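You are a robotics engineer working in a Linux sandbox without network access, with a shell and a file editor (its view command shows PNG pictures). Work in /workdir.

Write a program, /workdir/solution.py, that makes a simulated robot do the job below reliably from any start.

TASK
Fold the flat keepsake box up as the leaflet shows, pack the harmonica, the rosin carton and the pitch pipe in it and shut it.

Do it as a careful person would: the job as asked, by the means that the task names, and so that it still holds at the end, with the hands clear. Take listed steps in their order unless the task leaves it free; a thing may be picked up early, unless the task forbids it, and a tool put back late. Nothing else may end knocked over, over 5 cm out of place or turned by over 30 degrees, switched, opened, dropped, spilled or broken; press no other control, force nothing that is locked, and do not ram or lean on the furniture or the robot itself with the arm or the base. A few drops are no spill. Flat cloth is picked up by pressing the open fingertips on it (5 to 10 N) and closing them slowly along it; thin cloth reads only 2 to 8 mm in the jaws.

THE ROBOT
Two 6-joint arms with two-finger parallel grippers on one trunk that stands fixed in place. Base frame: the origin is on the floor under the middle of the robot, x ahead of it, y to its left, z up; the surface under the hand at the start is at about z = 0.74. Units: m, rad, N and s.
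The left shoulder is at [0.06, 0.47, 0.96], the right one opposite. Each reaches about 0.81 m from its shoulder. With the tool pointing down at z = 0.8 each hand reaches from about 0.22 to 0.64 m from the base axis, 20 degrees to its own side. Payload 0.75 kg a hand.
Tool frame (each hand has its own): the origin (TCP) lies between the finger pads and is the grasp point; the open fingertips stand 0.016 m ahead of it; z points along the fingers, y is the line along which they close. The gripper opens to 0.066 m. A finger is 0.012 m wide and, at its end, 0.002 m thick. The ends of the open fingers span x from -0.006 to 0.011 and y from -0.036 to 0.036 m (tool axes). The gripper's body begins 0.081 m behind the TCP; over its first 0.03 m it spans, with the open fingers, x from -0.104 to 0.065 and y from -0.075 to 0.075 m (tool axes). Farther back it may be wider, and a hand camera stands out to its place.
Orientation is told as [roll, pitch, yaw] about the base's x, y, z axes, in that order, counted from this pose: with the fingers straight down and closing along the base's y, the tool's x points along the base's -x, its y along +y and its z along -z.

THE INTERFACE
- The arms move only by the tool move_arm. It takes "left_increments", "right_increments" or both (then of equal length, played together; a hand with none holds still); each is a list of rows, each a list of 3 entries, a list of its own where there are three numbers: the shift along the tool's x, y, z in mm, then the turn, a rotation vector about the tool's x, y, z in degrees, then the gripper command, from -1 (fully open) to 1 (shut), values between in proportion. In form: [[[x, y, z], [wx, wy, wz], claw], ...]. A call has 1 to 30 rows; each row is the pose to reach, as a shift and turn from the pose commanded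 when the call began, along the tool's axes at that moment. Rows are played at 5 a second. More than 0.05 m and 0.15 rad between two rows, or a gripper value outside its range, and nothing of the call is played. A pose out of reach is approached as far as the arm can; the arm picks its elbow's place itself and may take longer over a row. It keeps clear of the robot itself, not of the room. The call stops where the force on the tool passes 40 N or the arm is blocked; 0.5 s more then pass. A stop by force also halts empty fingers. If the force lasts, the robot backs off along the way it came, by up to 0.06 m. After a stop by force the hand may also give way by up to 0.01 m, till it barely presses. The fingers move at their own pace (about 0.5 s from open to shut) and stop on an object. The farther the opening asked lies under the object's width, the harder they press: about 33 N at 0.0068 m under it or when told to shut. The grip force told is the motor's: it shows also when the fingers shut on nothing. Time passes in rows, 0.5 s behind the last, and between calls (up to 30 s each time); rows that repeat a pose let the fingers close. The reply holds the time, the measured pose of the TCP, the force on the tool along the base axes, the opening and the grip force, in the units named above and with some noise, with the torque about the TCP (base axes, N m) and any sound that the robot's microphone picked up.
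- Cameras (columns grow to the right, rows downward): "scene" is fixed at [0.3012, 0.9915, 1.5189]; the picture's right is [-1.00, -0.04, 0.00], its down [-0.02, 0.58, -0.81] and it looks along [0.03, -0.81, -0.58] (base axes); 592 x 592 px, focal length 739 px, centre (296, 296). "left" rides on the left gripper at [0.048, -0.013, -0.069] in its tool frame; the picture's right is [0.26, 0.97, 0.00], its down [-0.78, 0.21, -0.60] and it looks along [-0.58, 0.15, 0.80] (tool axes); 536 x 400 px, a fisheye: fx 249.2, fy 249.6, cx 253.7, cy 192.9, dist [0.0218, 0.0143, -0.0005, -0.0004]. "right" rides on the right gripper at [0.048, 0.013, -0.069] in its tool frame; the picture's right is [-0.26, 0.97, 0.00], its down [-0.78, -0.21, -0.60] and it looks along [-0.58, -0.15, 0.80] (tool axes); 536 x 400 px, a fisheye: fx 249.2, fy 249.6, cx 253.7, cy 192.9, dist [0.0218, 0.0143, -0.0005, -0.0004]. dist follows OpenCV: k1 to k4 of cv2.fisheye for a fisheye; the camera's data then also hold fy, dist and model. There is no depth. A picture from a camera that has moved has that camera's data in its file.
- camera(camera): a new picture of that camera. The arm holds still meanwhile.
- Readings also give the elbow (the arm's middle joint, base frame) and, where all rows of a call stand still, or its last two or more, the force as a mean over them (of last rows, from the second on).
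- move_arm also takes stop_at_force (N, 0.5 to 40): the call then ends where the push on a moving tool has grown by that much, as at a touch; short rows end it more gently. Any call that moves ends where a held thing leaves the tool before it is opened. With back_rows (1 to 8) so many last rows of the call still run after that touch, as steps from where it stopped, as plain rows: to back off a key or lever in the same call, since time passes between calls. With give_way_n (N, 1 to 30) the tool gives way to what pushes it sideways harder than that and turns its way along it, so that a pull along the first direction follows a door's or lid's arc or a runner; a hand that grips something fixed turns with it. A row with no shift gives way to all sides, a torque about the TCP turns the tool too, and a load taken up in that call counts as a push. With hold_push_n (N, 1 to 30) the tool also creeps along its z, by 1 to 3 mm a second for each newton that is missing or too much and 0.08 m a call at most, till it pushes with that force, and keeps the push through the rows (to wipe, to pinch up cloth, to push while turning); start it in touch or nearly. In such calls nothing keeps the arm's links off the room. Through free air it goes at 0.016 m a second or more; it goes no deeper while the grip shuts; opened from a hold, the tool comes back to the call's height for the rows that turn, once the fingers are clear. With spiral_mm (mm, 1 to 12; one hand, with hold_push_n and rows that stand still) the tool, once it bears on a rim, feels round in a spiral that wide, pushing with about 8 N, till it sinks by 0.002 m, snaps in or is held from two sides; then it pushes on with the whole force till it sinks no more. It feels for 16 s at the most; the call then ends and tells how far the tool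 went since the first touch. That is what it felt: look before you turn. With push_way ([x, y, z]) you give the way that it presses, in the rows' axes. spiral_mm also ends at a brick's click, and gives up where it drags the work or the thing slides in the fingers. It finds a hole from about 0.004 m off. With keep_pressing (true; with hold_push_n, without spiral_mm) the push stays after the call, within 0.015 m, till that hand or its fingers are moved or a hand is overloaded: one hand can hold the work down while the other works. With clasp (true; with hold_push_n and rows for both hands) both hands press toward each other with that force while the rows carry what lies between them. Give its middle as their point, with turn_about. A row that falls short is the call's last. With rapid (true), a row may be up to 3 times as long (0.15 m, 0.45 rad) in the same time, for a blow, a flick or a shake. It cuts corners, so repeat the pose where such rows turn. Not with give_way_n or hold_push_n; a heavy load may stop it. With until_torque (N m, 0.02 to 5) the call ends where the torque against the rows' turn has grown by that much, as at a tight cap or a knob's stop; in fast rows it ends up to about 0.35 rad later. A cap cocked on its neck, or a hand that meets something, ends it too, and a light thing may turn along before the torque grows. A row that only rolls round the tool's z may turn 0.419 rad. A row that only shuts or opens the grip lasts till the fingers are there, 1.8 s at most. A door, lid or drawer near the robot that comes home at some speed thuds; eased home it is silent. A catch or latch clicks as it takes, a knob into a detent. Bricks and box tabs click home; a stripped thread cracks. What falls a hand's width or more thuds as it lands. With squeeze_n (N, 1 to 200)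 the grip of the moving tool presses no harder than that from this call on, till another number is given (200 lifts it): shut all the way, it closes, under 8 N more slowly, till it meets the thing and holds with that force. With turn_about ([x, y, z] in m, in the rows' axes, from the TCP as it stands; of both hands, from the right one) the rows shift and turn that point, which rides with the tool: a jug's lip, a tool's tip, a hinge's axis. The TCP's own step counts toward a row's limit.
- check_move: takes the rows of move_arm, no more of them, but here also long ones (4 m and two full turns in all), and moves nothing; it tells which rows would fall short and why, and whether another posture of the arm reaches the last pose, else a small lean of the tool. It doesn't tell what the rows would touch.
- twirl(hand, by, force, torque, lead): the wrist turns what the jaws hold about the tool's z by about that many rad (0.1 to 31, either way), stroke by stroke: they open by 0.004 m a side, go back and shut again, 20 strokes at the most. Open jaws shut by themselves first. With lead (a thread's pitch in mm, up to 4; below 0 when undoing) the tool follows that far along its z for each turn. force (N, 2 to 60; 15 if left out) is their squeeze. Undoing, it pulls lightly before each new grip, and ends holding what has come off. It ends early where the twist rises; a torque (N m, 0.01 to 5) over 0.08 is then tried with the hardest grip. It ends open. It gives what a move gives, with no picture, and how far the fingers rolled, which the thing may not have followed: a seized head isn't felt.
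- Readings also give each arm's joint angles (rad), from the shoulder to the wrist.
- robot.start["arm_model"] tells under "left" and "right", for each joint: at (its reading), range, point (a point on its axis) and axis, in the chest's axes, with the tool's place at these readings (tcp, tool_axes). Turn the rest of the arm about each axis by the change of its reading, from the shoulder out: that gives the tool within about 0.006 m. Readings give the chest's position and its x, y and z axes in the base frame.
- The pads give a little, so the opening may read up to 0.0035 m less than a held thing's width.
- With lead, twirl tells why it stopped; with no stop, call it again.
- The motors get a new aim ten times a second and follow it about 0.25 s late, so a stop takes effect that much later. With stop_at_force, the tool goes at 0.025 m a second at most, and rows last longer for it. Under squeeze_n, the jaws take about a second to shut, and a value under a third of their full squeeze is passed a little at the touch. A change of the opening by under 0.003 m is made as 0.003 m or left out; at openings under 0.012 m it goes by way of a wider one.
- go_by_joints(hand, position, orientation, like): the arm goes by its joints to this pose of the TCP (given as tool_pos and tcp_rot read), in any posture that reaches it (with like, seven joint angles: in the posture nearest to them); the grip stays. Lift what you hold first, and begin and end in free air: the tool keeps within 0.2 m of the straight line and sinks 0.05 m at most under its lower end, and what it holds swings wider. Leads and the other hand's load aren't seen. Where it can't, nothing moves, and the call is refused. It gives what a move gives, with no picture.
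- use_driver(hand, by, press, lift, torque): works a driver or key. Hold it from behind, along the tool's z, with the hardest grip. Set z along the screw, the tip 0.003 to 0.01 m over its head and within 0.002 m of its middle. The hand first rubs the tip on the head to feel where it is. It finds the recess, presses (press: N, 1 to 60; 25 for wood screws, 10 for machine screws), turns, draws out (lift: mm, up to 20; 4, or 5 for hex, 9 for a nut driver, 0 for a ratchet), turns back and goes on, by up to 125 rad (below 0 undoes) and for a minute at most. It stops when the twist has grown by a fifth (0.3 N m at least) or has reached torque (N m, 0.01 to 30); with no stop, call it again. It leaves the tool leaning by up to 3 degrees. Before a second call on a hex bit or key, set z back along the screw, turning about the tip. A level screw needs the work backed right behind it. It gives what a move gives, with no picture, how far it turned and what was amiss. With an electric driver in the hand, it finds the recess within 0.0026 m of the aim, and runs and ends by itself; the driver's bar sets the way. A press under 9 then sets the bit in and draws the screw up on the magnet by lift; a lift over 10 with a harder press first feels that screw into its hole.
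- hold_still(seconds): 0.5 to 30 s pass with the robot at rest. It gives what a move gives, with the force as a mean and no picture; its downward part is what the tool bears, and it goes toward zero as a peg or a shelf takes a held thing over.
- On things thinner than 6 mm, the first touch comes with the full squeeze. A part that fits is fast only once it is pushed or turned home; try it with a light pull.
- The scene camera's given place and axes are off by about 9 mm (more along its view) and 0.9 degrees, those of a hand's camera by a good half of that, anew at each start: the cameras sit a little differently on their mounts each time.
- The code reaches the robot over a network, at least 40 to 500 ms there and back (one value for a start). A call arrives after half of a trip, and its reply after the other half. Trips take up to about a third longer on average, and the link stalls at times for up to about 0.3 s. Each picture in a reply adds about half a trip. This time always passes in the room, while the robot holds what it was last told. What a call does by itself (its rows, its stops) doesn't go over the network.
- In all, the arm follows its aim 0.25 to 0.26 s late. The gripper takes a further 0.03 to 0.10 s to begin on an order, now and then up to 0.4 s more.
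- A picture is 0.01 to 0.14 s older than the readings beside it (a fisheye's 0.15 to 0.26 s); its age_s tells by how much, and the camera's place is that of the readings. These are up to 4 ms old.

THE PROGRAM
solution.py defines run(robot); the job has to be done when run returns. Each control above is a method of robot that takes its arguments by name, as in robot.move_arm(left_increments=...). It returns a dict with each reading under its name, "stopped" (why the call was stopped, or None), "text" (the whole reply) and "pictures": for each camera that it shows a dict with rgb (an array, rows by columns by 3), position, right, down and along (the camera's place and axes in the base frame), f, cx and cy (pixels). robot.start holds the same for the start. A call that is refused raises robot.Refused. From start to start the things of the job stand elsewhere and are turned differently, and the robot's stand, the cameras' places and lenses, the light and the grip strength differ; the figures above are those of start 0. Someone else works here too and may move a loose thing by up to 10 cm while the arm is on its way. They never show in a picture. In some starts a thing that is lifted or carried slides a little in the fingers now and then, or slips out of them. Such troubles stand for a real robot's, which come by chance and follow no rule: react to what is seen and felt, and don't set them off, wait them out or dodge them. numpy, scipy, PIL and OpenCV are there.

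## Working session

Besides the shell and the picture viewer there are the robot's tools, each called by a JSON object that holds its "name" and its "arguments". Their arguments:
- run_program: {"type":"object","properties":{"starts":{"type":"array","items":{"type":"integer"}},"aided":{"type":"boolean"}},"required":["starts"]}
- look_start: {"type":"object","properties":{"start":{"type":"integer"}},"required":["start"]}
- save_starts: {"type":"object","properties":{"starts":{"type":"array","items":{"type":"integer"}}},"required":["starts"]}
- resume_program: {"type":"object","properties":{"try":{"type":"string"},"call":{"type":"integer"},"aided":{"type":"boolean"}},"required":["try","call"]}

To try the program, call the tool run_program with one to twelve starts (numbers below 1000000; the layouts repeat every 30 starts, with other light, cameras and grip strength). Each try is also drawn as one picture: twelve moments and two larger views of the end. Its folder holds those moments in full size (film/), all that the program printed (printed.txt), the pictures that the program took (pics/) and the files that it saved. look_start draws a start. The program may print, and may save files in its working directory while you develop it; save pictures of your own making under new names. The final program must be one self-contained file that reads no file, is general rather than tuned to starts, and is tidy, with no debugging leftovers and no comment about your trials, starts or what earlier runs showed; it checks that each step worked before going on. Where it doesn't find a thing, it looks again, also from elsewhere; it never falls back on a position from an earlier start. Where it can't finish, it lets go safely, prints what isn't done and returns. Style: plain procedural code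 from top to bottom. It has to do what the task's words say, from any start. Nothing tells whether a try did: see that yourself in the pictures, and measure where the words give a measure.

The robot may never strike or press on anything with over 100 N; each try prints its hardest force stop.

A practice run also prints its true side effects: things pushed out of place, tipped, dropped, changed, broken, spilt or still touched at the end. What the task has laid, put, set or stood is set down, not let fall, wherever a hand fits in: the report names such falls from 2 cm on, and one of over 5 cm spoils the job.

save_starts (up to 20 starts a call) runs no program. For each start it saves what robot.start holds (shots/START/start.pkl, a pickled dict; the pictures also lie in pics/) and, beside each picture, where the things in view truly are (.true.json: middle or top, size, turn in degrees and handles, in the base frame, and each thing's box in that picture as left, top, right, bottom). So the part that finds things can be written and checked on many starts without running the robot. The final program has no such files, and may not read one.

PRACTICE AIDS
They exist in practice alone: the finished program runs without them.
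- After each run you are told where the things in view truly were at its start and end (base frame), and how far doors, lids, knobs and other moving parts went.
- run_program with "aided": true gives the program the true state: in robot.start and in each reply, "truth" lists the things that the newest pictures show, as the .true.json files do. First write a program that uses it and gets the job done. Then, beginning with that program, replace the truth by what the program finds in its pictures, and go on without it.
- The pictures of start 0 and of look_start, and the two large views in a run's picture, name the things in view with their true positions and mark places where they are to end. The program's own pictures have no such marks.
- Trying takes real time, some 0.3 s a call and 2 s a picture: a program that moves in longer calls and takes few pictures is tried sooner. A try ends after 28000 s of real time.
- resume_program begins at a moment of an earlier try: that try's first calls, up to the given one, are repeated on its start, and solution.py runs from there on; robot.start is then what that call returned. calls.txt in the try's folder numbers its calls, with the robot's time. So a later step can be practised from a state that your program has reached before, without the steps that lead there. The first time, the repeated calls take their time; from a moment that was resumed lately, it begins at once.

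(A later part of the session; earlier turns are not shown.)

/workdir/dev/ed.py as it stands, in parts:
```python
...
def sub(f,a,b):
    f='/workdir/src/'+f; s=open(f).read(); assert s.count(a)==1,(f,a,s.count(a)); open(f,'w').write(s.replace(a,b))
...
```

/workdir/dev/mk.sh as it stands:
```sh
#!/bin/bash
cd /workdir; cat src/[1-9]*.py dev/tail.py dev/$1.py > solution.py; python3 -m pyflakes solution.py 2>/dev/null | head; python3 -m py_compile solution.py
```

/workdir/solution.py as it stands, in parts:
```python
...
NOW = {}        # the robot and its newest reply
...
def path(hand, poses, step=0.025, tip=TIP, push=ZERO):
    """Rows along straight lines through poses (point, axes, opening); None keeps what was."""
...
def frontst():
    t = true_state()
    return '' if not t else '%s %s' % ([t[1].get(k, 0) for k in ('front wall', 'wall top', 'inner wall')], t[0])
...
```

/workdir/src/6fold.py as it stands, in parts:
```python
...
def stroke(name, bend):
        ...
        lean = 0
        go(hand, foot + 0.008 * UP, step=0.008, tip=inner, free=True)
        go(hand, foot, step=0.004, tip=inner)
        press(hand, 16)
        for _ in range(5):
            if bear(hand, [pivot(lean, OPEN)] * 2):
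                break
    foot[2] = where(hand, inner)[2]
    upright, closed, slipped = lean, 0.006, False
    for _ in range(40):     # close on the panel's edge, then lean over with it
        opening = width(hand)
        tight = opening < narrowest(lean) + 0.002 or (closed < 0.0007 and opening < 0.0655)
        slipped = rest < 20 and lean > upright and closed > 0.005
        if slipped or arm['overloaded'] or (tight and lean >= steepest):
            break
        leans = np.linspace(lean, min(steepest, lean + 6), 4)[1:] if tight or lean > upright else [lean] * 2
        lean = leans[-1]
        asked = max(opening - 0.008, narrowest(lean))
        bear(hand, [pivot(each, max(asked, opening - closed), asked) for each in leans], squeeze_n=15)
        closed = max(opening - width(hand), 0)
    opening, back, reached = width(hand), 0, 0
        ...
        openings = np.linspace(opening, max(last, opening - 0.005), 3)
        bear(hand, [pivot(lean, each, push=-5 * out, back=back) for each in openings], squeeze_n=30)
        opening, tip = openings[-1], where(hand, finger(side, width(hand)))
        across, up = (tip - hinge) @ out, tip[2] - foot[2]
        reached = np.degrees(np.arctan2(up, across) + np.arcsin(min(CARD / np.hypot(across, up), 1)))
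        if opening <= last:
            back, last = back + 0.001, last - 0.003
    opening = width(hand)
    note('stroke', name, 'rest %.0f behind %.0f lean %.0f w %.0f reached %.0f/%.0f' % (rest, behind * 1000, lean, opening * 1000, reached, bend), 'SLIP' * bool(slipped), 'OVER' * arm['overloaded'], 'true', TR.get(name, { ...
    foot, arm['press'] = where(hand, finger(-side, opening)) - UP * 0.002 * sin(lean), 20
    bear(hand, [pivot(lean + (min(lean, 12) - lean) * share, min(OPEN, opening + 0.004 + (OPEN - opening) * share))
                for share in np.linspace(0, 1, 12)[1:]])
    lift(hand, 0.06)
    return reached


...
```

```bash
cd /workdir; for r in 030 050 052 054 055 056 057 058; do echo == $r; grep -i -n -E "flap|wing" runs/${r}_start19/printed.txt | cut -c1-220 | head -14; done; for r in 040 041 042 043 044 045 046 047 048 049 050 051; do echo $r $(ls -d runs/${r}_* ) $(wc -l < $(ls -d runs/${r}_*|head -1)/printed.txt); done
```

```text
== 030
1:left lid wing N26 sq9 A-3 D-4 a0 0 w 60.3 in -19.3 | 8:w59.4 n0.0 e0.5/0.0 0:w46.4 n1.4 e0.4/0.3 in -18.8 F[-1.  2. 17.] rest 0.0
2:left lid wing N26 sq9 A0 D0 a0 0 w 62.5 in -19.1 | 9:w61.6 n-0.9 e0.2/0.1 0:w48.6 n-1.9 e1.0/0.4 in -20.0 F[ 6.  3. 15.] rest 0.1
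3:left lid wing N26 sq9 A5 D6 a0 0 w 62.5 in -19.6 | 8:w61.6 n-5.1 e0.3/0.8 16:w61.0 n-7.0 e0.5/1.0 25:w60.0 n-8.0 e0.5/1.1 34:w58.8 n-8.5 e0.6/1.2 in -19.6 F[11.  4. 11.] rest 11.4
4:lid flap N26 sq9 A-3 D-4 a0 0 w 62.3 in -17.9 | 8:w61.6 n0.4 e0.2/-0.0 16:w61.0 n0.3 e-0.1/0.1 25:w60.0 n0.3 e-0.1/0.1 32:w58.8 n0.2 e-0.0/0.2 in -17.6 F[-8. -4. 26.] rest 11.2
== 050
2:right lid wing rest nan d 40 [a0 in-40 c1 w66 f0 z28] t24 [a0 in-39 c2 w43 f0 z30] t50 [a0 in-40 c3 w27 f0 z22] a~158 r31 [a0 in-40 c1 w18 f0 z28] a~159 r32 [a0 in-40 c1 w18 f0 z32] a~171 r34 [a0 in-40 c1 w9 f0 z24] fw
3:right lid wing rest 0 d 17 [a0 in-15 c0 w65 f0 z26] t27 [a14 in-16 c1 w46 f0 z20] LOST fw=89 lbe=79 rbe=79 rfe=90 rlw=14 rs=89 wt=88 | [0.385, -0.106, 0.742] 180.0 0
4:right lid wing rest 14 d 18 [a14 in-17 c0 w66 f0 z25] t24 [a49 in-18 c1 w55 f9 z29] t50 [a86 in-18 c1 w45 f9 z26] t50 [a85 in-18 c1 w45 f11 z39] fw=89 iw=92 lbe=79 rbe=79 rfe=90 rlw=42 rs=89 wt=88 | [0.389, -0.103, 0.7
16:right lid wing rest 42 d 26 [a42 in-18 c0 w65 f3 z21] t24 [a80 in-21 c3 w31 f0 z7] t50 [a110 in-9 c-9 w18 f0 z5] fw=89 lbe=79 rbe=79 rfe=90 rlw=59 rs=89 wt=88 | [0.4, -0.1, 0.742] -176.0 0
17:right lid wing rest 59 d 36 [a59 in-38 c1 w66 f0 z25] t24 [a107 in-38 c2 w39 f0 z30] t50 [a143 in-37 c2 w22 f0 z26] a~164 r29 [a159 in-38 c2 w14 f0 z29] a~171 r31 [a166 in-38 c2 w9 f0 z26] fw=89 lbe=79 rbe=79 rfe=90 r
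18:right lid wing rest 92 d 40 [a92 in-39 c0 w66 f0 z24] t24 [a103 in-40 c2 w43 f0 z26] t50 [a141 in-39 c2 w24 f0 z28] a~161 r33 [a156 in-39 c-1 w16 f0 z26] a~170 r35 [a165 in-39 c-1 w10 f0 z24] fw=89 lbe=79 rbe=79 rfe=9
20:CHECKPOINT wing1 684
21:lid flap rest 0 d 18 [a0 in-19 c0 w66 f0 z24] LOST fw=89 iw=92 lbe=79 lf=2 rbe=79 rfe=90 rlw=94 wt=88 | [0.401, -0.1, 0.742] -176.0 0
22:lid flap rest 2 d 18 [a2 in-17 c0 w66 f0 z25] t27 [a43 in-17 c0 w56 f9 z28] t50 [a67 in-12 c0 w47 f9 z29] t50 [a67 in-11 c0 w47 f9 z31] fw=89 iw=92 lbe=79 lf=35 rbe=79 rfe=90 rlw=94 wt=88 | [0.401, -0.1, 0.742] -176.0
23:lid flap rest 35 d 24 [a35 in-23 c0 w66 f0 z24] t24 [a102 in-23 c0 w29 f0 z28] t50 [a141 in-25 c1 w15 f0 z26] fw=89 iw=92 lbe=79 lf=77 rbe=79 rfe=90 rlw=94 wt=88 | [0.401, -0.101, 0.742] -176.0 0
24:lid flap rest 77 d 39 [a77 in-38 c0 w65 f0 z24] t24 [a107 in-38 c0 w40 f0 z27] t50 [a141 in-39 c0 w25 f0 z28] a~159 r30 [a154 in-39 c0 w18 f0 z29] a~169 r33 [a164 in-39 c-0 w11 f0 z28] fw=89 iw=92 lbe=79 lf=91 rbe=79 
25:lid flap rest 91 d 39 [a91 in-39 c0 w65 f1 z25] t24 [a106 in-39 c1 w41 f0 z27] t50 [a143 in-39 c1 w24 f0 z26] a~162 r31 [a157 in-40 c1 w16 f0 z31] a~171 r33 [a166 in-39 c1 w10 f0 z25] fw=89 iw=92 lbe=79 lf=94 rbe=79 r
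26:lid flap rest 94 d 39 [a94 in-39 c0 w66 f0 z26] t24 [a108 in-40 c1 w40 f0 z29] t50 [a144 in-40 c1 w24 f0 z28] a~162 r30 [a157 in-40 c1 w16 f0 z31] a~169 r33 [a165 in-40 c1 w11 f0 z25] fw=89 iw=92 lbe=79 lf=95 rbe=79 r
27:lid flap rest 95 d 39 [a95 in-39 c0 w65 f0 z26] t24 [a103 in-39 c1 w43 f0 z28] t50 [a141 in-38 c1 w24 f0 z26] a~159 r29 [a156 in-38 c1 w16 f0 z29] a~168 r30 [a163 in-38 c1 w11 f0 z27] fw=89 iw=92 lbe=79 lf=95 rbe=79 r
== 052
2:left lid wing rest 0 d 17 [a0 in-17 c0 w66 f0 z27] LOST fw=89 iw=92 lbe=79 lfe=90 llw=8 ls=89 lf=96 rbe=79 rfe=90 rlw=94 rs=89 wt=88 | [0.392, -0.09, 0.742] 160.0 0
3:left lid wing rest 8 d 18 [a8 in-17 c0 w66 f0 z24] t24 [a42 in-17 c0 w57 f9 z25] t44 [a65 in-12 c-0 w48 f9 z26] t44 [a65 in-12 c-0 w48 f9 z28] fw=89 iw=92 lbe=79 lfe=90 llw=34 ls=89 lf=96 rbe=79 rfe=90 rlw=94 rs=89 wt=
4:left lid wing rest 34 d 23 [a34 in-24 c0 w65 f0 z23] t24 [a106 in-24 c0 w27 f2 z22] t44 [a134 in-23 c0 w18 f0 z24] fw=89 iw=92 lbe=79 lfe=90 llw=72 ls=89 lf=96 rbe=79 rfe=90 rlw=94 rs=89 wt=88 | [0.392, -0.089, 0.742] 
5:left lid wing rest 72 d 40 [a72 in-40 c0 w66 f0 z24] t24 [a103 in-39 c0 w44 f0 z23] t44 [a135 in-39 c0 w28 f0 z26] a~154 r28 [a149 in-39 c0 w21 f0 z27] a~163 r30 [a158 in-39 c0 w15 f0 z23] a~170 r32 [a165 in-39 c0 w10 
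7:CHECKPOINT wing2 1009
10:lift 30.0 bw=-0 lid=17 flap=82 lw=92 rw=94 be=79 ls=90 [0.316, -0.076, 0.744] -179.0 1
11:lift 60.0 bw=-0 lid=49 flap=67 lw=92 rw=94 be=79 ls=89 [0.317, -0.076, 0.746] -179.0 3
12:lifted bw=-0 lid=14 flap=80 lw=92 rw=94 be=79 ls=89 [0.316, -0.076, 0.742] -179.0 0
14:push 33 bw=-0 lid=32 flap=80 lw=92 rw=94 be=79 ls=89 [0.316, -0.076, 0.742] -179.0 0 [-0.6 -1.7 -2. ]
15:push 57 bw=-0 lid=50 flap=80 lw=92 rw=94 be=79 ls=89 [0.317, -0.076, 0.745] -179.0 2 [-0.9 -0.9  0.2]
16:push 80 bw=-0 lid=76 flap=80 lw=92 rw=94 be=79 ls=89 [0.317, -0.076, 0.744] -179.0 2 [-0.3 -3.3  3.8]
17:push 104 bw=-0 lid=87 flap=80 lw=94 rw=95 be=79 ls=89 [0.319, -0.076, 0.743] -178.0 1 [3.1 0.  2.6]
18:push 74 bw=-0 lid=75 flap=80 lw=92 rw=94 be=79 ls=89 [0.317, -0.075, 0.741] -179.0 0 [-2.3  2.2 -2.5]
19:push 40 bw=-0 lid=43 flap=80 lw=92 rw=94 be=79 ls=89 [0.317, -0.075, 0.741] -179.0 0 [ 0.5  1.9 -1.3]
== 054
7:lift 20.88888888888889 bw=21 lid=-3 flap=96 lw=90 rw=93 be=96 ls=89 wt=87 [0.313, -0.081, 0.741] 180.0 0 [-0.5 -1.7 -3.7] 0.002
8:lift 47.0 bw=46 lid=-3 flap=96 lw=90 rw=93 be=96 ls=89 wt=87 [0.313, -0.081, 0.741] 180.0 0 [-0.6 -2.3 -3.2] 0.002
9:lift 73.11111111111111 bw=71 lid=-4 flap=96 lw=89 rw=93 be=96 ls=89 wt=87 [0.314, -0.08, 0.741] 180.0 0 [ 0.4 -6.2 -3. ] 0.002
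10:lift 94.0 bw=90 lid=-4 flap=96 lw=88 rw=93 be=96 ls=89 wt=87 [0.314, -0.08, 0.741] -180.0 0 [ 1.7 -6.1 -0.5] 0.002
11:lifted bw=25 lid=-1 flap=96 lw=91 rw=93 be=96 ls=89 wt=87 [0.313, -0.08, 0.741] 180.0 0
== 055
1:push 36 bw=37 lid=-1 flap=96 lw=91 rw=93 be=96 ls=89 wt=87 [0.313, -0.08, 0.742] 180.0 0 [-1.   0.3 -2.4]
2:push 48 bw=48 lid=1 flap=96 lw=91 rw=93 be=96 ls=89 wt=87 [0.313, -0.08, 0.742] 180.0 0 [-0.4 -0.4  1.5]
3:push 60 bw=58 lid=3 flap=96 lw=91 rw=93 be=96 ls=89 wt=87 [0.313, -0.079, 0.742] 180.0 0 [-1.5 -1.3 -0.3]
4:push 72 bw=69 lid=4 flap=96 lw=91 rw=93 be=96 ls=89 wt=87 [0.313, -0.079, 0.741] 180.0 0 [ 1.7 -0.2  1.1]
5:push 84 bw=80 lid=5 flap=96 lw=91 rw=93 be=96 ls=89 wt=87 [0.313, -0.079, 0.742] 180.0 0 [ 1.8 -0.4  2.2]
6:push 96 bw=90 lid=5 flap=96 lw=91 rw=93 be=96 ls=89 wt=87 [0.313, -0.079, 0.742] 180.0 0 [ 0.2 -0.5  0.2]
7:push 108 bw=91 lid=12 flap=96 lw=91 rw=93 be=96 ls=89 wt=87 [0.313, -0.079, 0.742] 180.0 0 [ 1.2 -2.6  1. ]
8:push 120 bw=91 lid=27 flap=96 lw=91 rw=93 be=96 ls=89 wt=87 [0.313, -0.079, 0.741] 180.0 0 [1.  0.5 0.4]
9:push 132 bw=91 lid=39 flap=96 lw=91 rw=93 be=96 ls=89 wt=87 [0.313, -0.079, 0.741] 180.0 0 [0.7 0.6 0. ]
10:push 144 bw=91 lid=50 flap=96 lw=91 rw=93 be=96 ls=89 wt=87 [0.313, -0.079, 0.741] 180.0 0 [ 0.8 -0.2  0.3]
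12:push 156 bw=91 lid=61 flap=96 lw=91 rw=93 be=96 ls=89 wt=87 [0.313, -0.079, 0.741] 180.0 0 [ 0.8 -0.5  0.6]
13:push 168 bw=91 lid=73 flap=96 lw=91 rw=93 be=96 ls=89 wt=87 [0.313, -0.079, 0.741] 180.0 0 [ 0.  -0.1 -0.5]
14:push 180 bw=91 lid=76 flap=96 lw=91 rw=93 be=98 ls=89 wt=87 [0.314, -0.078, 0.741] 180.0 0 [1.3 0.2 8.4]
16:5 bw=91 lid=76 flap=97 lw=91 rw=93 be=108 ls=89 wt=87 [0.314, -0.077, 0.741] 180.0 0
== 056
1:5 bw=91 lid=76 flap=97 lw=91 rw=93 be=108 ls=89 wt=87 [0.314, -0.077, 0.741] 180.0 0
2:10 bw=91 lid=90 flap=96 lw=91 rw=93 be=103 ls=89 wt=87 [0.312, -0.08, 0.741] 180.0 0
3:14 bw=91 lid=91 flap=96 lw=91 rw=93 be=103 ls=89 wt=87 [0.312, -0.08, 0.741] 180.0 0
25:front 5 bw=90 lid=92 flap=95 lw=91 rw=93 be=103 ls=90 wt=87 [0.312, -0.08, 0.741] 180.0 0 [-0.6, 0.3, 2.5] [-1.3  1.8 -2.3]
26:front 10 bw=90 lid=92 flap=95 lw=91 rw=93 be=103 ls=90 wt=87 [0.312, -0.08, 0.741] 180.0 0 [1.0, -1.7, 3.7] [-2.   3.7 -3.6]
27:front 18 bw=90 lid=92 flap=95 lw=91 rw=93 be=103 ls=90 wt=87 [0.312, -0.08, 0.741] 180.0 0 [1.8, -4.1, 9.8] [-1.8  4.1 -4.2]
28:front 26 bw=90 lid=92 flap=95 lw=91 rw=93 be=103 ls=90 wt=87 [0.312, -0.08, 0.741] 180.0 0 [1.0, -3.0, 15.3] [-1.9  4.5 -4.4]
29:front 34 bw=91 lid=92 flap=96 lw=91 rw=93 be=103 ls=90 wt=87 [0.312, -0.08, 0.741] 180.0 0 [-0.3, -0.8, 20.3] [-1.9  4.7 -4.4]
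51:right off bw=91 lid=92 flap=96 lw=91 rw=93 be=103 ls=90 wt=87 [0.312, -0.08, 0.742] 180.0 0
52:up [-0.5  1.7  2.2] bw=89 lid=91 flap=96 lw=91 rw=93 be=103 ls=90 wt=87 [0.312, -0.08, 0.741] 180.0 0
53:up [-0.1  2.2 10.2] bw=88 lid=89 flap=96 lw=91 rw=93 be=103 ls=90 wt=87 [0.312, -0.081, 0.741] 180.0 0
54:up [-0.8  2.4 21.3] bw=88 lid=86 flap=96 lw=91 rw=93 be=103 ls=90 wt=87 [0.312, -0.081, 0.741] 180.0 0
55:up [-1.8  3.2 35.9] bw=87 lid=82 flap=96 lw=91 rw=93 be=103 ls=90 wt=87 [0.312, -0.081, 0.742] 180.0 0
56:up [-2.4  5.5 54.3] bw=82 lid=62 flap=96 lw=91 rw=93 be=103 ls=90 wt=87 [0.312, -0.081, 0.741] 180.0 0
== 057
7:lid flap rest 0 d 18 [a0 in-18 c0 w66 f0 z24] LOST fw=89 iw=92 lbe=97 lfe=90 ls=90 rbe=96 rfe=90 rs=89 wt=88 | [0.389, -0.099, 0.742] 180.0 0
8:lid flap rest 0 d 18 [a0 in-17 c0 w65 f0 z26] t28 [a14 in-18 c1 w52 f0 z25] LOST fw=89 iw=92 lbe=97 lfe=90 ls=90 lf=14 rbe=96 rfe=90 rs=89 wt=88 | [0.389, -0.1, 0.742] 180.0 0
9:lid flap rest 14 d 19 [a14 in-17 c0 w65 f0 z26] t24 [a48 in-17 c0 w55 f9 z30] t50 [a83 in-15 c0 w44 f10 z26] t50 [a83 in-15 c0 w44 f9 z28] fw=89 iw=92 lbe=97 lfe=90 ls=90 lf=44 rbe=96 rfe=90 rs=89 wt=88 | [0.389, -0.1,
10:lid flap rest 44 d 28 [a44 in-26 c0 w66 f1 z25] t24 [a100 in-26 c1 w32 f0 z29] t50 [a139 in-27 c1 w18 f0 z25] fw=89 iw=92 lbe=97 lfe=90 ls=90 lf=75 rbe=96 rfe=90 rs=89 wt=88 | [0.388, -0.101, 0.742] 180.0 0
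11:lid flap rest 75 d 39 [a75 in-38 c0 w66 f2 z27] t24 [a102 in-38 c1 w43 f0 z31] t50 [a141 in-38 c1 w24 f0 z28] a~160 r29 [a156 in-38 c1 w16 f0 z28] a~169 r31 [a164 in-38 c1 w11 f0 z26] fw=89 iw=92 lbe=97 lfe=90 ls=90 l
12:lid flap rest 91 d 39 [a91 in-38 c0 w66 f0 z24] t24 [a103 in-38 c1 w42 f0 z28] t50 [a142 in-39 c1 w25 f0 z24] a~159 r30 [a155 in-40 c2 w17 f0 z32] a~168 r32 [a164 in-39 c1 w11 f0 z25] fw=89 iw=92 lbe=96 lfe=90 ls=90 l
14:CHECKPOINT flap 710
15:TIME flap 645 711 1088.0
16:right lid wing rest 0 d 17 [a0 in-15 c0 w66 f1 z26] LOST fw=89 iw=92 lbe=96 lfe=90 ls=90 lf=94 rbe=96 rfe=90 rs=89 wt=88 | [0.388, -0.103, 0.742] 179.0 0
17:right lid wing rest 0 d 17 [a0 in-17 c0 w66 f1 z30] LOST fw=89 iw=92 lbe=96 lfe=90 ls=90 lf=94 rbe=96 rfe=90 rlw=1 rs=89 wt=88 | [0.388, -0.103, 0.742] 179.0 0
18:right lid wing rest 1 d 17 [a1 in-15 c0 w66 f0 z28] t28 [a42 in-15 c0 w53 f10 z30] t50 [a68 in-16 c0 w48 f9 z24] t50 [a68 in-16 c0 w48 f10 z30] fw=89 iw=92 lbe=96 lfe=90 ls=90 lf=94 rbe=96 rfe=90 rlw=35 rs=89 wt=88 | 
19:right lid wing rest 35 d 23 [a35 in-23 c1 w66 f0 z25] t24 [a101 in-23 c2 w27 f0 z28] t50 [a105 in-24 c2 w37 f0 z29] fw=89 iw=92 lbe=96 lfe=90 ls=90 lf=94 rbe=96 rfe=90 rlw=60 rs=89 wt=88 | [0.386, -0.103, 0.742] 179.0
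21:CHECKPOINT wing1 804
22:TIME wing1 957 804 1217.5
== 058
3:right lid wing rest 60 d 36 [a60 in-34 c1 w66 f0 z21] t24 [a100 in-34 c1 w40 f0 z29] fw=89 iw=92 lbe=96 lfe=90 llw=56 ls=89 lf=93 rbe=95 rfe=90 rlw=65 rs=89 wt=88 | [0.389, -0.114, 0.742] 180.0 0
4:right lid wing rest 65 d 40 [a65 in-38 c0 w66 f1 z23] t24 [a101 in-38 c1 w43 f0 z31] t50 [a139 in-37 c1 w24 f0 z26] a~158 r32 [a152 in-37 c-2 w17 f0 z27] a~169 r34 [a163 in-38 c-1 w11 f0 z25] fw=89 iw=92 lbe=96 lfe=90 
5:right lid wing rest 89 d 40 [a89 in-39 c0 w66 f0 z23] t24 [a104 in-39 c2 w43 f0 z28] t50 [a142 in-40 c2 w25 f0 z23] a~160 r31 [a157 in-41 c2 w16 f0 z29] a~168 r34 [a164 in-41 c1 w11 f0 z25] fw=89 iw=92 lbe=96 lfe=90 ll
7:CHECKPOINT wing1 993
8:TIME wing1 257 993 1489.0
11:lift 20.88888888888889 bw=14 lid=-0 flap=93 lw=83 rw=92 be=96 ls=90 wt=87 [0.315, -0.081, 0.741] -179.0 0 [-7.1 -0.7 -6.5] 0.0028
12:lift 47.0 bw=39 lid=-1 flap=93 lw=85 rw=92 be=96 ls=90 wt=87 [0.316, -0.08, 0.741] -179.0 0 [-6.7 -0.8 -4.9] 0.0024
13:lift 73.11111111111111 bw=63 lid=-1 flap=93 lw=84 rw=92 be=96 ls=90 wt=87 [0.317, -0.079, 0.741] -178.0 0 [-5.6 -3.9 -3. ] 0.0024
14:lift 94.0 bw=83 lid=0 flap=93 lw=84 rw=92 be=96 ls=90 wt=87 [0.318, -0.078, 0.741] -177.0 0 [-5.  -0.4 -0.1] 0.0024
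15:lifted bw=24 lid=-1 flap=93 lw=56 rw=92 be=96 ls=90 wt=87 [0.318, -0.078, 0.741] -177.0 0
18:push 53 bw=52 lid=2 flap=93 lw=56 rw=92 be=96 ls=90 wt=87 [0.318, -0.079, 0.742] -177.0 0 [-1.5 -2.1  0.3]
19:push 86 bw=80 lid=7 flap=93 lw=56 rw=92 be=96 ls=90 wt=87 [0.318, -0.079, 0.742] -177.0 0 [-0.  -0.4  1.8]
20:push 119 bw=91 lid=26 flap=93 lw=56 rw=92 be=96 ls=90 wt=87 [0.318, -0.079, 0.743] -177.0 1 [1.9 0.4 3.9]
22:open bw=91 lid=27 flap=93 lw=56 rw=92 be=96 ls=90 wt=87 [0.318, -0.079, 0.743] -177.0 1 [-2.5 -2.4  1.8]
040 runs/040_start19 8
041 runs/041_start19 6
042 runs/042_start19 6
043 runs/043_start19 37
044 runs/044_start19 17
045 runs/045_start19 14
046 runs/046_start19 15
047 runs/047_start19 14
048 runs/048_start19 22
049 runs/049_start19 15
050 runs/050_start19 63
051 runs/051_start19 32
```

```bash
cd /workdir; cat dev/ed.py; python - <<'E'
import sys; sys.path.insert(0,'dev')
from ed import *
sub('src/6fold.py', "slipped = rest < 20 and lean > upright and closed > 0.005", "slipped = rest < 20 and lean > upright and closed > 0.005 and NOW['reply']['right_finger_force'] < 2.5\n        trace.append('%.0f:w%.0f f%.0f a%.0f' % (lean, opening * 1000, NOW['reply']['right_finger_force'], TR.get(name, {}).get('now', 0)))")
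sub('src/6fold.py', "    upright, closed, slipped = lean, 0.006, False\n", "    upright, closed, slipped = lean, 0.006, False\n    trace = []\n")
sub('src/6fold.py', "frontst() if name == 'inner wall' else '')\n", "frontst() if name == 'inner wall' else '', '|', ', '.join(trace) if rest < 30 else '')\n")
E
dev/mk.sh x5; grep -n "trace" solution.py | cut -c1-160
```

```text
import re
def sub(f,a,b):
    f='/workdir/src/'+f; s=open(f).read(); assert s.count(a)==1,(f,a,s.count(a)); open(f,'w').write(s.replace(a,b))
def func(f,name,new):
    f='/workdir/src/'+f; s=open(f).read(); i=s.index('def %s('%name); j=re.search(r'\n\n\n|\n*\Z',s[i:]).start()+i
    open(f,'w').write(s[:i]+new.strip('\n')+s[j:])
1707:            say(traceback.format_exc())
1771:import traceback
1782:            say(traceback.format_exc()); print('FAILED', name, repr(e)[:150]); returnTraceback (most recent call last):
  File "<stdin>", line 3, in <module>
  File "/workdir/dev/ed.py", line 3, in sub
    f='/workdir/src/'+f; s=open(f).read(); assert s.count(a)==1,(f,a,s.count(a)); open(f,'w').write(s.replace(a,b))
                           ~~~~^^^
FileNotFoundError: [Errno 2] No such file or directory: '/workdir/src/src/6fold.py'
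```

```bash
cd /workdir; python - <<'E'
import sys; sys.path.insert(0,'dev')
from ed import *
sub('6fold.py', "slipped = rest < 20 and lean > upright and closed > 0.005", "slipped = rest < 20 and lean > upright and closed > 0.005 and NOW['reply']['right_finger_force'] < 2.5\n        trace.append('%.0f:w%.0f f%.0f a%.0f' % (lean, opening * 1000, NOW['reply']['right_finger_force'], TR.get(name, {}).get('now', 0)))")
sub('6fold.py', "    upright, closed, slipped = lean, 0.006, False\n", "    upright, closed, slipped = lean, 0.006, False\n    trace = []\n")
sub('6fold.py', "frontst() if name == 'inner wall' else '')\n", "frontst() if name == 'inner wall' else '', '|', ', '.join(trace) if rest < 30 else '')\n")
E
dev/mk.sh x5; grep -n "trace\b" solution.py | cut -c1-160; python -c "import ast;ast.parse(open('solution.py').read())"
```

```text
1133:    trace = []
1138:        trace.append('%.0f:w%.0f f%.0f a%.0f' % (lean, opening * 1000, NOW['reply']['right_finger_force'], TR.get(name, {}).get('now', 0)))
1159:    note('stroke', name, 'rest %.0f behind %.0f lean %.0f w %.0f reached %.0f/%.0f' % (rest, behind * 1000, lean, opening * 1000, reached, bend), 'SLIP' * 
```

{"name": "resume_program", "arguments": {"try": "066_start29", "call": 807, "aided": true}}

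```text
start 29: the program ran to its end; ended at 3065 s after 842 calls; force stops 6, the hardest at 40 N; side effects: none; picture: runs/074_start29/film.png
truly, at the start (base frame, m): flat keepsake box middle [0.396, -0.224, 0.741], turned 149.0 degrees; harmonica middle [0.529, 0.191, 0.749], turned -8.0 degrees; flat keepsake box inside top [0.395, -0.226, 0.743], turned 149.0 degrees; rosin carton middle [0.288, 0.107, 0.749], turned 131.0 degrees; pitch pipe middle [0.398, 0.121, 0.748], turned -25.0 degrees; flat keepsake box left side middle [0.496, -0.284, 0.741], turned to 0.0 degrees (shut 90.0, open 0.0); flat keepsake box back wall middle [0.333, -0.33, 0.741], turned to -0.0 degrees (shut 90.0, open 0.0); flat keepsake box left back ear middle [0.434, -0.389, 0.741], turned to 0.0 degrees (shut 90.0, open 0.0); flat keepsake box front wall middle [0.458, -0.119, 0.741], turned to -0.0 degrees (shut 90.0, open 0.0); flat keepsake box right side middle [0.295, -0.165, 0.741], turned to 0.0 degrees (shut 90.0, open 0.0); flat keepsake box left front ear middle [0.559, -0.179, 0.741], turned to -0.0 degrees (shut 90.0, open 0.0); flat keepsake box wall top middle [0.473, -0.094, 0.741], turned to -0.0 degrees (shut 90.0, open 0.0); flat keepsake box right back ear middle [0.233, -0.269, 0.741], turned to 0.0 degrees (shut 90.0, open 0.0); flat keepsake box inner wall middle [0.487, -0.07, 0.741], turned to 0.0 degrees (shut 90.0, open 0.0); flat keepsake box right front ear middle [0.357, -0.059, 0.741], turned to -0.0 degrees (shut 90.0, open 0.0); flat keepsake box lid middle [0.273, -0.43, 0.741], turned to 0.0 degrees (shut 90.0, open 0.0)
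truly, at the end (base frame, m): flat keepsake box middle [0.355, -0.049, 0.741], turned -169.0 degrees; flat keepsake box inside top [0.355, -0.051, 0.743], turned -169.0 degrees; flat keepsake box wall top middle [0.337, 0.043, 0.793], turned to 89.7 degrees (shut 90.0, open 0.0); flat keepsake box front wall middle [0.337, 0.046, 0.767], turned to 89.4 degrees (shut 90.0, open 0.0); flat keepsake box inner wall middle [0.338, 0.039, 0.767], turned to 89.5 degrees (shut 90.0, open 0.0); flat keepsake box lid flap middle [0.339, 0.036, 0.771], turned to 90.6 degrees (shut 90.0, open 0.0); flat keepsake box right back ear middle [0.309, -0.147, 0.767], turned to 101.6 degrees (shut 90.0, open 0.0); flat keepsake box back wall middle [0.373, -0.144, 0.767], turned to 90.6 degrees (shut 90.0, open 0.0); flat keepsake box lid middle [0.356, -0.053, 0.792], turned to 89.7 degrees (shut 90.0, open 0.0); flat keepsake box right lid wing middle [0.269, -0.067, 0.772], turned to 87.8 degrees (shut 90.0, open 0.0); flat keepsake box left lid wing middle [0.441, -0.033, 0.772], turned to 88.0 degrees (shut 90.0, open 0.0); flat keepsake box left side middle [0.445, -0.032, 0.767], turned to 90.0 degrees (shut 90.0, open 0.0); flat keepsake box right side middle [0.265, -0.067, 0.767], turned to 89.3 degrees (shut 90.0, open 0.0)
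truly, parts that move: flat keepsake box left side turns from 90 (shut) to 0 (open) degrees: 0 at the start, 0 to 90.3 on the way, 90 at the end; flat keepsake box back wall turns from 90 (shut) to 0 (open) degrees: -0 at the start, -0.2 to 90.6 on the way, 90.6 at the end; flat keepsake box left back ear turns from 90 (shut) to 0 (open) degrees: 0 at the start, 0 to 95.7 on the way, 94.3 at the end; flat keepsake box front wall turns from 90 (shut) to 0 (open) degrees: -0 at the start, -0.9 to 90.8 on the way, 89.4 at the end; flat keepsake box right side turns from 90 (shut) to 0 (open) degrees: 0 at the start, 0 to 89.4 on the way, 89.3 at the end; flat keepsake box left front ear turns from 90 (shut) to 0 (open) degrees: -0 at the start, -0 to 92.6 on the way, 89.6 at the end; flat keepsake box wall top turns from 90 (shut) to 0 (open) degrees: -0 at the start, -0.2 to 90.6 on the way, 89.7 at the end; flat keepsake box right back ear turns from 90 (shut) to 0 (open) degrees: 0 at the start, 0 to 103.2 on the way, 101.6 at the end
DONE back wall=91 lid=90 flap=91 far wing=88 near wing=88 [ 0.355 -0.049 11.   ]
```

```bash
cd /workdir; cat runs/074_start29/notes.txt | grep -v "   roll" | cut -c1-330
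```

```text
[823 1478s 44s] stroke inner wall rest 0 behind 11 lean 27 w 46 reached 0/150 SLIP  true -0.200 foot -8.2 [0, 0, 0] [ 0.378 -0.263  0.   ] | -3:w66 f1 a0, -3:w60 f6 a0, -3:w59 f14 a0, 3:w59 f14 a4, 9:w59 f13 a7, 15:w58 f12 a10, 21:w58 f12 a13, 27:w46 f0 a-0
[832 1497s 67s] look 0.87 [ 0.379 -0.262  0.624] [1.14  1.389 0.624] innerW=-1~2.3/0
[849 1527s 109s] stroke inner wall rest 0 behind 11 lean 26 w 42 reached 0/150 SLIP  true 2.500 foot -6.5 [0, 0, 2] [ 0.38  -0.267  2.   ] | -4:w66 f0 a-0, -4:w58 f1 a-0, -4:w56 f12 a0, -4:w56 f12 a0, 2:w56 f12 a4, 8:w56 f11 a7, 14:w55 f21 a11, 20:w55 f12 a13, 26:w42 f0 a2
[858 1547s 134s] look 0.87 [ 0.38  -0.265  1.581] [-0.076  1.769 -0.419] innerW=1~2.5/2
[879 1582s 192s] stroke inner wall rest 1 behind 11 lean 47 w 45 reached 0/150   true 51.000 foot -8.6 [0, 0, 51] [ 0.384 -0.276  5.   ] | -3:w66 f0 a2, -3:w59 f2 a2, -3:w58 f13 a4, -3:w58 f13 a3, 3:w58 f13 a7, 9:w57 f12 a10, 15:w57 f12 a14, 21:w53 f8 a16, 27:w53 f12 a20, 33:w50 f8 a34, 39:w45 f6 a42, 45:w45 f13 a48, 47:w45 f13 
[888 1602s 217s] look 0.86 [ 0.381 -0.278  3.77 ] [ 0.429  1.207 -0.23 ] innerW=20~2.1/22
[899 1623s 250s] look 0.86 [ 0.33  -0.157  0.392] [ 0.384  3.102 -0.608] 
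   ODD 919 ['stopped in row 4 (left hand): the held thing left the tool; the commanded pose is now the measured one'] [[-0.8, 3.7, 1.3], [0.3, -0.9, 4.9]]
[925 1668s 335s]    pinch w 9.4 [91, 53, 123] [ 0.332 -0.159  1.   ] [-32.3  93.1  30.2] [  5.9 -14.3  -6.2]
[935 1688s 375s]    seat 32.246 [ 1.2  5.3 30.2] [67.9 91.7 58.8] [90, 60, 119] [ 0.326 -0.162  1.   ]
   ODD 936 ['heard: click, click'] [[-5.1, 17.9, 17.4], [-0.6, 1.8, 27.4]]
[936 1692s 383s]    slid [-0.6  1.8 27.4] [66.4 90.1 55.7] [-5.1 17.9 17.4] [-37.7  91.9  23. ] w 9.0 [90, 82, 98] [ 0.326 -0.162  1.   ]
[940 1697s 395s]    open [10.4 12.5 32.4] [66.5 90.  55. ] [90, 91, 90] [ 0.326 -0.162  1.   ]
[954 1729s 431s]    guesses [(60490, np.float64(0.88), [89, 90, 90, 90, 90]), (60293, np.float64(0.77), [65, 31, 79, 83, 83]), (55514, np.float64(0.12), [10, 3, 18, 80, 80]), (56183, np.float64(0.14), [14, 1, 25, 80, 80])]
[954 1729s 431s] look 0.88 [ 0.33  -0.159  1.049] [3.707 2.859 0.049] frontW=89~2.4/89 innerW=90~8.0/89
[954 1729s 431s] CHECKPOINT front
[965 1753s 459s] look 0.87 [ 0.389 -0.099  0.308] [2.428 3.03  0.308] 
[982 1783s 498s] stroke flap rest 0 behind 18 lean 33 w 40 reached 0/160 SLIP  true 14.300 foot -7.3  | -3:w66 f0 a0, -3:w63 f12 a0, -3:w63 f12 a0, 3:w62 f11 a9, 9:w58 f6 a17, 15:w57 f13 a25, 21:w56 f11 a32, 27:w52 f8 a38, 33:w40 f0 a14
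[990 1796s 516s] look 0.88 [ 0.39  -0.09   0.433] [ 2.08   0.568 -0.567] flap=15~2.2/14
   ODD 1006 ['stopped in row 3 (right hand): the force on the tool passed its limit at 40 N (the readings are from after the stop); the commanded pose is now the measured one'] [[0.2, -0.5, -1.0], [3.8, 1.7, -1.4]]
[1006 1822s 567s] stroke flap rest 15 behind 19 lean 36 w 40 reached 0/160  OVER true 19.900 foot -8.7  | 0:w66 f1 a14, 0:w64 f12 a15, 0:w64 f12 a15, 6:w58 f6 a24, 12:w57 f12 a32, 18:w51 f4 a37, 24:w48 f10 a44, 30:w40 f6 a43, 36:w40 f0 a20
[1014 1835s 589s] look 0.86 [ 0.39  -0.083  0.071] [ 1.734 -0.087  0.071] flap=21~2.1/20
[1032 1865s 658s] stroke flap rest 21 behind 20 lean 50 w 37 reached 0/160   true 70.300 foot -10.3  | 0:w66 f0 a20, 0:w60 f6 a20, 0:w60 f13 a20, 6:w54 f4 a29, 12:w49 f6 a36, 18:w46 f12 a43, 24:w40 f2 a44, 30:w38 f13 a50, 36:w38 f12 a56, 42:w38 f13 a62, 48:w37 f12 a68, 50:w37 f12 a70
[1040 1879s 674s] look 0.86 [ 0.392 -0.073 -0.483] [ 0.907  0.653 -0.483] flap=35~1.5/35
[1051 1901s 691s] look 0.86 [ 0.388 -0.096 -0.472] [2.494 3.162 0.528] 
[1075 1940s 741s] stroke flap rest 36 behind 24 lean 50 w 14 reached 0/160   true 146.900 foot -24.8  | 
[1083 1954s 760s] look 0.89 [ 0.387 -0.099 -0.966] [1.477 0.423 0.034] flap=79~1.5/79
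[1104 1985s 822s] stroke flap rest 79 behind 39 lean 50 w 13 reached 165/160   true 160.900 foot -39.2  | 
[1112 1998s 843s] look 0.90 [ 0.387 -0.101 -1.163] [ 1.756  0.323 -0.163] flap=87~1.3/86
[1112 1998s 843s] CHECKPOINT flap
[1125 2018s 876s] stroke near wing rest 0 behind 18 lean 15 w 46 reached 0/110 SLIP  true 6.000 foot -11.1  | -3:w65 f0 a0, -3:w59 f4 a1, -3:w58 f14 a2, 3:w58 f13 a9, 9:w58 f12 a17, 15:w46 f0 a6
[1133 2034s 897s] look 0.93 [ 0.385 -0.099 -0.447] [-0.264  0.52   0.553] nearWg=6~2.2/6
   ODD 1146 ['stopped in row 3 (right hand): the force on the tool passed its limit at 40 N (the readings are from after the stop); the commanded pose is now the measured one'] [[0.1, -0.8, 0.0], [0.7, 1.2, 8.0]]
[1146 2055s 933s] stroke near wing rest 6 behind 17 lean 21 w 53 reached 0/110  OVER true 8.200 foot -10.6  | -3:w64 f0 a6, -3:w56 f0 a6, -3:w55 f14 a7, -3:w55 f14 a7, 3:w55 f12 a15, 9:w54 f12 a23, 15:w47 f6 a22, 21:w53 f0 a8
[1154 2071s 955s] look 0.91 [ 0.39  -0.097  0.819] [ 0.007  0.778 -0.181] nearWg=8~2.3/8
   ODD 1168 ['stopped in row 3 (right hand): the force on the tool passed its limit at 40 N (the readings are from after the stop); the commanded pose is now the measured one'] [[0.4, -0.1, 0.5], [2.5, 2.1, 0.0]]
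[1168 2094s 995s] stroke near wing rest 8 behind 17 lean 21 w 40 reached 0/110 SLIP OVER true 12.400 foot -6.5  | -3:w66 f0 a8, -3:w58 f1 a8, -3:w58 f13 a9, 3:w57 f13 a18, 9:w56 f11 a26, 15:w50 f9 a30, 21:w40 f0 a12
[1176 2110s 1015s] look 0.93 [ 0.39  -0.096  1.046] [0.162 1.339 0.046] nearWg=12~2.3/12
[1192 2137s 1052s] stroke near wing rest 12 behind 18 lean 22 w 42 reached 0/110 SLIP  true 36.700 foot -7.5  | -2:w66 f1 a12, -2:w59 f0 a12, -2:w56 f13 a13, -2:w57 f12 a13, 4:w56 f20 a21, 10:w52 f10 a29, 16:w49 f11 a36, 22:w42 f2 a37
[1200 2153s 1075s] look 0.93 [ 0.393 -0.095  1.654] [ 0.639  1.123 -0.346] nearWg=14~2.3/16
   ODD 1214 ['stopped in row 3 (right hand): the force on the tool passed its limit at 40 N (the readings are from after the stop); the commanded pose is now the measured one'] [[0.0, 0.5, 0.0], [1.5, 0.5, 0.5]]
[1214 2176s 1115s] stroke near wing rest 14 behind 18 lean 18 w 54 reached 0/110  OVER true 15.800 foot -15.3  | 0:w66 f0 a16, 0:w60 f4 a16, 0:w60 f14 a16, 6:w59 f12 a25, 12:w55 f8 a33, 18:w54 f0 a16
[1222 2193s 1133s] look 0.94 [ 0.392 -0.095  1.444] [-0.721  0.695  0.444] nearWg=15~2.3/16
   ODD 1236 ['stopped in row 3 (right hand): the force on the tool passed its limit at 40 N (the readings are from after the stop); the commanded pose is now the measured one'] [[-0.5, 1.4, 0.2], [0.1, 1.3, 10.6]]
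[1236 2217s 1171s] stroke near wing rest 15 behind 18 lean 18 w 61 reached 0/110  OVER true 15.800 foot -17.3  | 0:w66 f1 a16, 0:w59 f4 a16, 0:w59 f14 a16, 6:w58 f12 a24, 12:w54 f9 a32, 18:w61 f0 a16
[1244 2233s 1192s] look 0.93 [ 0.396 -0.094  1.437] [0.54  1.564 0.437] nearWg=15~2.3/16
   ODD 1258 ['stopped in row 3 (right hand): the force on the tool passed its limit at 40 N (the readings are from after the stop); the commanded pose is now the measured one'] [[-0.2, 0.0, 0.0], [5.8, 4.2, 3.8]]
[1258 2256s 1228s] stroke near wing rest 15 behind 18 lean 24 w 50 reached 0/110  OVER true 17.900 foot -11.6  | 0:w66 f0 a16, 0:w60 f3 a16, 0:w59 f14 a17, 6:w59 f12 a24, 12:w54 f8 a33, 18:w51 f10 a41, 24:w50 f0 a18
[1266 2273s 1243s] look 0.94 [ 0.398 -0.094  1.972] [ 0.1    1.018 -0.028] nearWg=16~2.2/18
[1286 2307s 1286s] stroke near wing rest 16 behind 18 lean 50 w 38 reached 0/110   true 69.200 foot -13.4  | 0:w66 f0 a18, 0:w59 f4 a19, 0:w59 f13 a19, 6:w57 f12 a30, 12:w53 f8 a39, 18:w49 f8 a46, 24:w42 f7 a45, 30:w39 f12 a50, 36:w39 f11 a56, 42:w38 f12 a62, 48:w38 f11 a67, 50:w38 f10 a69
[1294 2323s 1302s] look 0.92 [ 0.408 -0.091  2.587] [-0.181  0.956 -0.413] nearWg=32~1.7/36
[1305 2347s 1323s] look 0.79 [ 0.393 -0.097 -0.448] [ 1.188  0.175 -0.448] 
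[1328 2379s 1370s] stroke near wing rest 32 behind 22 lean 50 w 35 reached 0/110   true 111.400 foot -21.6  | 
[1336 2395s 1384s] look 0.93 [ 0.389 -0.096 -0.44 ] [-0.025  0.936  0.56 ] nearWg=60~1.1/64
[1336 2395s 1384s] CHECKPOINT nwing
[1347 2418s 1403s] look 0.88 [  0.387  -0.103 -19.172] [ 1.058 -0.661 -0.172] nearWg=60~2.0/64
[1362 2442s 1428s] stroke far wing rest 0 behind 18 lean 22 w 44 reached 0/110 SLIP  true 7.600 foot -17.5  | -2:w66 f0 a0, -2:w58 f2 a0, -2:w58 f14 a1, 4:w58 f14 a8, 10:w57 f12 a16, 16:w56 f20 a24, 22:w44 f0 a8
[1370 2458s 1442s] look 0.79 [  0.38   -0.101 -18.544] [-4.219  0.726  0.456] farWg=6~2.6/8 nearWg=60~2.0/64
[1391 2491s 1478s] stroke far wing rest 6 behind 17 lean 44 w 39 reached 0/110   true 53.700 foot -11.1  | -3:w66 f0 a8, -3:w59 f1 a8, -3:w58 f14 a8, 3:w58 f13 a16, 9:w57 f11 a24, 15:w56 f19 a32, 21:w52 f9 a39, 27:w46 f4 a41, 33:w40 f3 a43, 39:w39 f13 a49, 44:w39 f12 a54
[1399 2507s 1502s] look 0.77 [  0.378  -0.1   -20.146] [-3.713  0.591  0.854] farS=86~1.2/90 farWg=23~2.4/24 nearWg=60~2.0/66
[1416 2536s 1555s] stroke far wing rest 23 behind 20 lean 44 w 35 reached 0/110   true 71.400 foot -14.1  | 0:w66 f0 a24, 0:w59 f2 a25, 0:w59 f14 a25, 6:w58 f11 a34, 12:w53 f4 a43, 18:w50 f12 a52, 24:w44 f4 a57, 30:w37 f2 a58, 36:w36 f10 a63, 42:w35 f8 a69, 44:w35 f4 a71
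[1424 2552s 1579s] look 0.80 [  0.373  -0.098 -19.184] [-6.7    1.49   0.816] farS=84~1.2/90 farWg=33~2.3/37 nearWg=60~2.0/66
[1444 2582s 1628s] stroke far wing rest 33 behind 23 lean 44 w 34 reached 0/110   true 110.100 foot -23.8  | 
[1452 2598s 1652s] look 0.78 [  0.373  -0.097 -19.071] [-6.63   1.894  0.929] farS=82~1.3/90 farWg=59~1.8/62 nearWg=60~2.0/65
[1452 2598s 1652s] CHECKPOINT fwing
[1463 2619s 1679s] look 0.87 [ 0.312 -0.081  0.297] [-1.858  0.35   0.297] farS=86~1.2/90
[1477 2648s 1716s] wing w 2.9
[1490 2681s 1756s]    guesses [(61089, np.float64(0.82), [18, 0, 59, 59]), (61089, np.float64(0.82), [18, 0, 59, 59]), (59155, np.float64(0.73), [18, 28, 58, 57])]
[1490 2681s 1756s] look 0.82 [ 0.318 -0.078  2.496] [0.236 0.446 0.496] flap=84~1.8/86 farWg=59~3.3/62 nearWg=59~1.5/64 backW=18~2.7/19 lid=0~3.8/-2
[1501 2703s 1779s] look 0.80 [ 0.364 -0.037 17.076] [-0.236 -0.017  0.076] nearWg=59~2.0/64
[1515 2739s 1819s]    push 49.992 back wall=20 lid=2 flap=86 far wing=62 near wing=64 [ 0.365 -0.037 17.   ]
[1516 2742s 1823s]    push 85.496 back wall=20 lid=7 flap=86 far wing=62 near wing=64 [ 0.365 -0.037 17.   ]
[1517 2744s 1828s]    push 121.000 back wall=20 lid=29 flap=86 far wing=62 near wing=64 [ 0.365 -0.037 17.   ]
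[1526 2774s 1858s]    guesses [(40836, np.float64(0.28), [11, 4, 61, 58]), (52079, np.float64(0.66), [37, 8, 61, 59]), (52076, np.float64(0.65), [36, 10, 61, 59])]
[1526 2774s 1858s] look 0.66 [ 0.366 -0.037 16.912] [ 1.22   1.219 -0.088] backW=37~3.2/36 flap=85~1.7/86 farWg=61~1.7/62 nearWg=59~3.5/64 lid=8~4.5/9
[1526 2774s 1858s] CHECKPOINT stand
[1529 2780s 1864s] hover harmonica 0.83306235 [0.529 0.196 0.74 ] [0.529, 0.191, 0.749]
[1532 2785s 1868s] closer harmonica 0.6162216 [ 2. -1.  0.]
[1536 2791s 1873s] grip harmonica w 26.3
[1541 2807s 1890s] carried harmonica True w 26.3
[1547 2823s 1903s] inside [('harmonica', np.float32(0.82813966), array([ 0.404, -0.026,  0.74 ]), [0.401, -0.029, 0.752])]
[1550 2831s 1909s] hover rosin carton 0.89846534 [0.3   0.214 0.74 ] [0.299, 0.212, 0.749]
[1553 2838s 1916s] closer rosin carton 0.83356285 [-1.  1.  0.]
[1557 2845s 1923s] grip rosin carton w 33.1
[1561 2855s 1936s] carried rosin carton True w 33.1
[1567 2872s 1948s] inside [('harmonica', np.float32(0.8262239), array([ 0.404, -0.028,  0.74 ]), [0.401, -0.029, 0.752]), ('rosin carton', np.float32(0.8429362), array([ 0.357, -0.091,  0.74 ]), [0.356, -0.09, 0.752])]
[1570 2877s 1952s] hover pitch pipe 0.8076094 [0.399 0.124 0.74 ] [0.398, 0.121, 0.748]
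[1574 2890s 1968s] closer pitch pipe 0.7714801 [-1.  0.  0.]
[1578 2896s 1975s] grip pitch pipe w 53.3
[1582 2904s 1985s] carried pitch pipe True w 53.3
[1588 2920s 2011s] inside [('harmonica', np.float32(0.8301883), array([ 0.404, -0.026,  0.74 ]), [0.401, -0.029, 0.752]), ('rosin carton', np.float32(0.8508066), array([ 0.357, -0.091,  0.74 ]), [0.356, -0.09, 0.752]), ('pitch pipe', np.float32(0.7704397), array([ 0.339, -0.022,  0.74 ]), [0.338, -0.023, 0.751])]
[1588 2920s 2011s] CHECKPOINT pack
[1601 2949s 2060s]    push 68.548 back wall=36 lid=12 flap=86 far wing=62 near wing=64 [ 0.365 -0.037 17.   ]
[1602 2952s 2066s]    push 94.774 back wall=36 lid=17 flap=86 far wing=62 near wing=64 [ 0.365 -0.037 17.   ]
[1603 2955s 2072s]    push 121.000 back wall=36 lid=29 flap=86 far wing=62 near wing=64 [ 0.365 -0.037 17.   ]
[1608 2964s 2090s]    both back wall=91 lid=29 flap=86 far wing=62 near wing=64 [ 0.365 -0.035 17.   ] [ 2.281  0.945 -4.034] [-1.938 -0.342 -0.604]
[1609 2964s 2093s]    both back wall=91 lid=27 flap=86 far wing=93 near wing=88 [ 0.367 -0.031 17.   ] [ 2.081  4.466 -1.889] [1.827 1.064 3.048]
[1610 2965s 2095s]    both back wall=90 lid=28 flap=86 far wing=108 near wing=95 [ 0.37 -0.03 17.  ] [ 8.927  7.648 -2.405] [-1.562  1.499  1.304]
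[1611 2967s 2097s]    both back wall=88 lid=38 flap=86 far wing=120 near wing=101 [ 0.371 -0.031 17.   ] [ 4.485  2.36  -2.558] [ 2.246 -1.453  0.816]
[1612 2968s 2100s]    both back wall=88 lid=46 flap=84 far wing=114 near wing=105 [ 0.372 -0.033 16.   ] [ 4.356  4.889 -6.51 ] [ 4.138 -2.471  1.195]
[1613 2969s 2103s]    both back wall=88 lid=50 flap=83 far wing=112 near wing=105 [ 0.374 -0.034 15.   ] [ 7.324  8.081 -5.292] [ 6.022 -1.412  4.206]
[1614 2970s 2105s]    both back wall=88 lid=60 flap=82 far wing=111 near wing=105 [ 0.378 -0.036 13.   ] [ 7.787  8.398 -5.249] [ 4.329 -0.802  4.079]
[1615 2971s 2109s]    both back wall=88 lid=63 flap=82 far wing=88 near wing=87 [ 0.354 -0.047 11.   ] [-18.532 -21.162   6.601] [ 1.03  -0.117 -3.896]
[1616 2973s 2110s]    both back wall=88 lid=63 flap=82 far wing=88 near wing=87 [ 0.354 -0.047 11.   ] [-2.127 -4.649 -0.116] [-1.281 -0.133 -0.897]
[1624 2996s 2132s]    guesses [(-4693, np.float64(0.09), [48, 31, 63, 60]), (38981, np.float64(0.83), [92, 62, 88, 88]), (38951, np.float64(0.85), [92, 62, 88, 87])]
[1624 2996s 2132s] look 0.83 [ 0.353 -0.047 10.809] [-1.453 -0.324 -0.191] backW=92~2.0/90 lid=62~2.0/63 flap=78~1.1/82 farWg=88~4.0/88 nearWg=88~4.0/87
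[1630 3014s 2151s]    both back wall=90 lid=71 flap=82 far wing=88 near wing=87 [ 0.354 -0.047 11.   ] [-1.921  0.089 -0.982] [1.813 0.052 2.585]
[1631 3015s 2155s]    tucked back wall=90 lid=71 flap=121 far wing=88 near wing=87 [ 0.354 -0.047 11.   ]
[1633 3018s 2163s]    away back wall=90 lid=79 flap=96 far wing=88 near wing=88 [ 0.355 -0.049 11.   ]
[1635 3021s 2169s]    home back wall=90 lid=90 flap=91 far wing=88 near wing=88 [ 0.355 -0.049 11.   ] [ 0.346 -0.006  0.796] [-0.2 -1.   5.4]
[1646 3051s 2202s]    guesses [(42517, np.float64(0.67), [50, 10, 60, 60]), (68217, np.float64(0.77), [91, 85, 88, 88]), (69406, np.float64(0.86), [89, 89, 88, 88])]
[1646 3051s 2202s] look 0.86 [ 0.354 -0.048 11.106] [-0.55   1.053  0.106] lid=89~1.4/90 flap=78~8.0/91
[1646 3051s 2203s] CHECKPOINT shut
```

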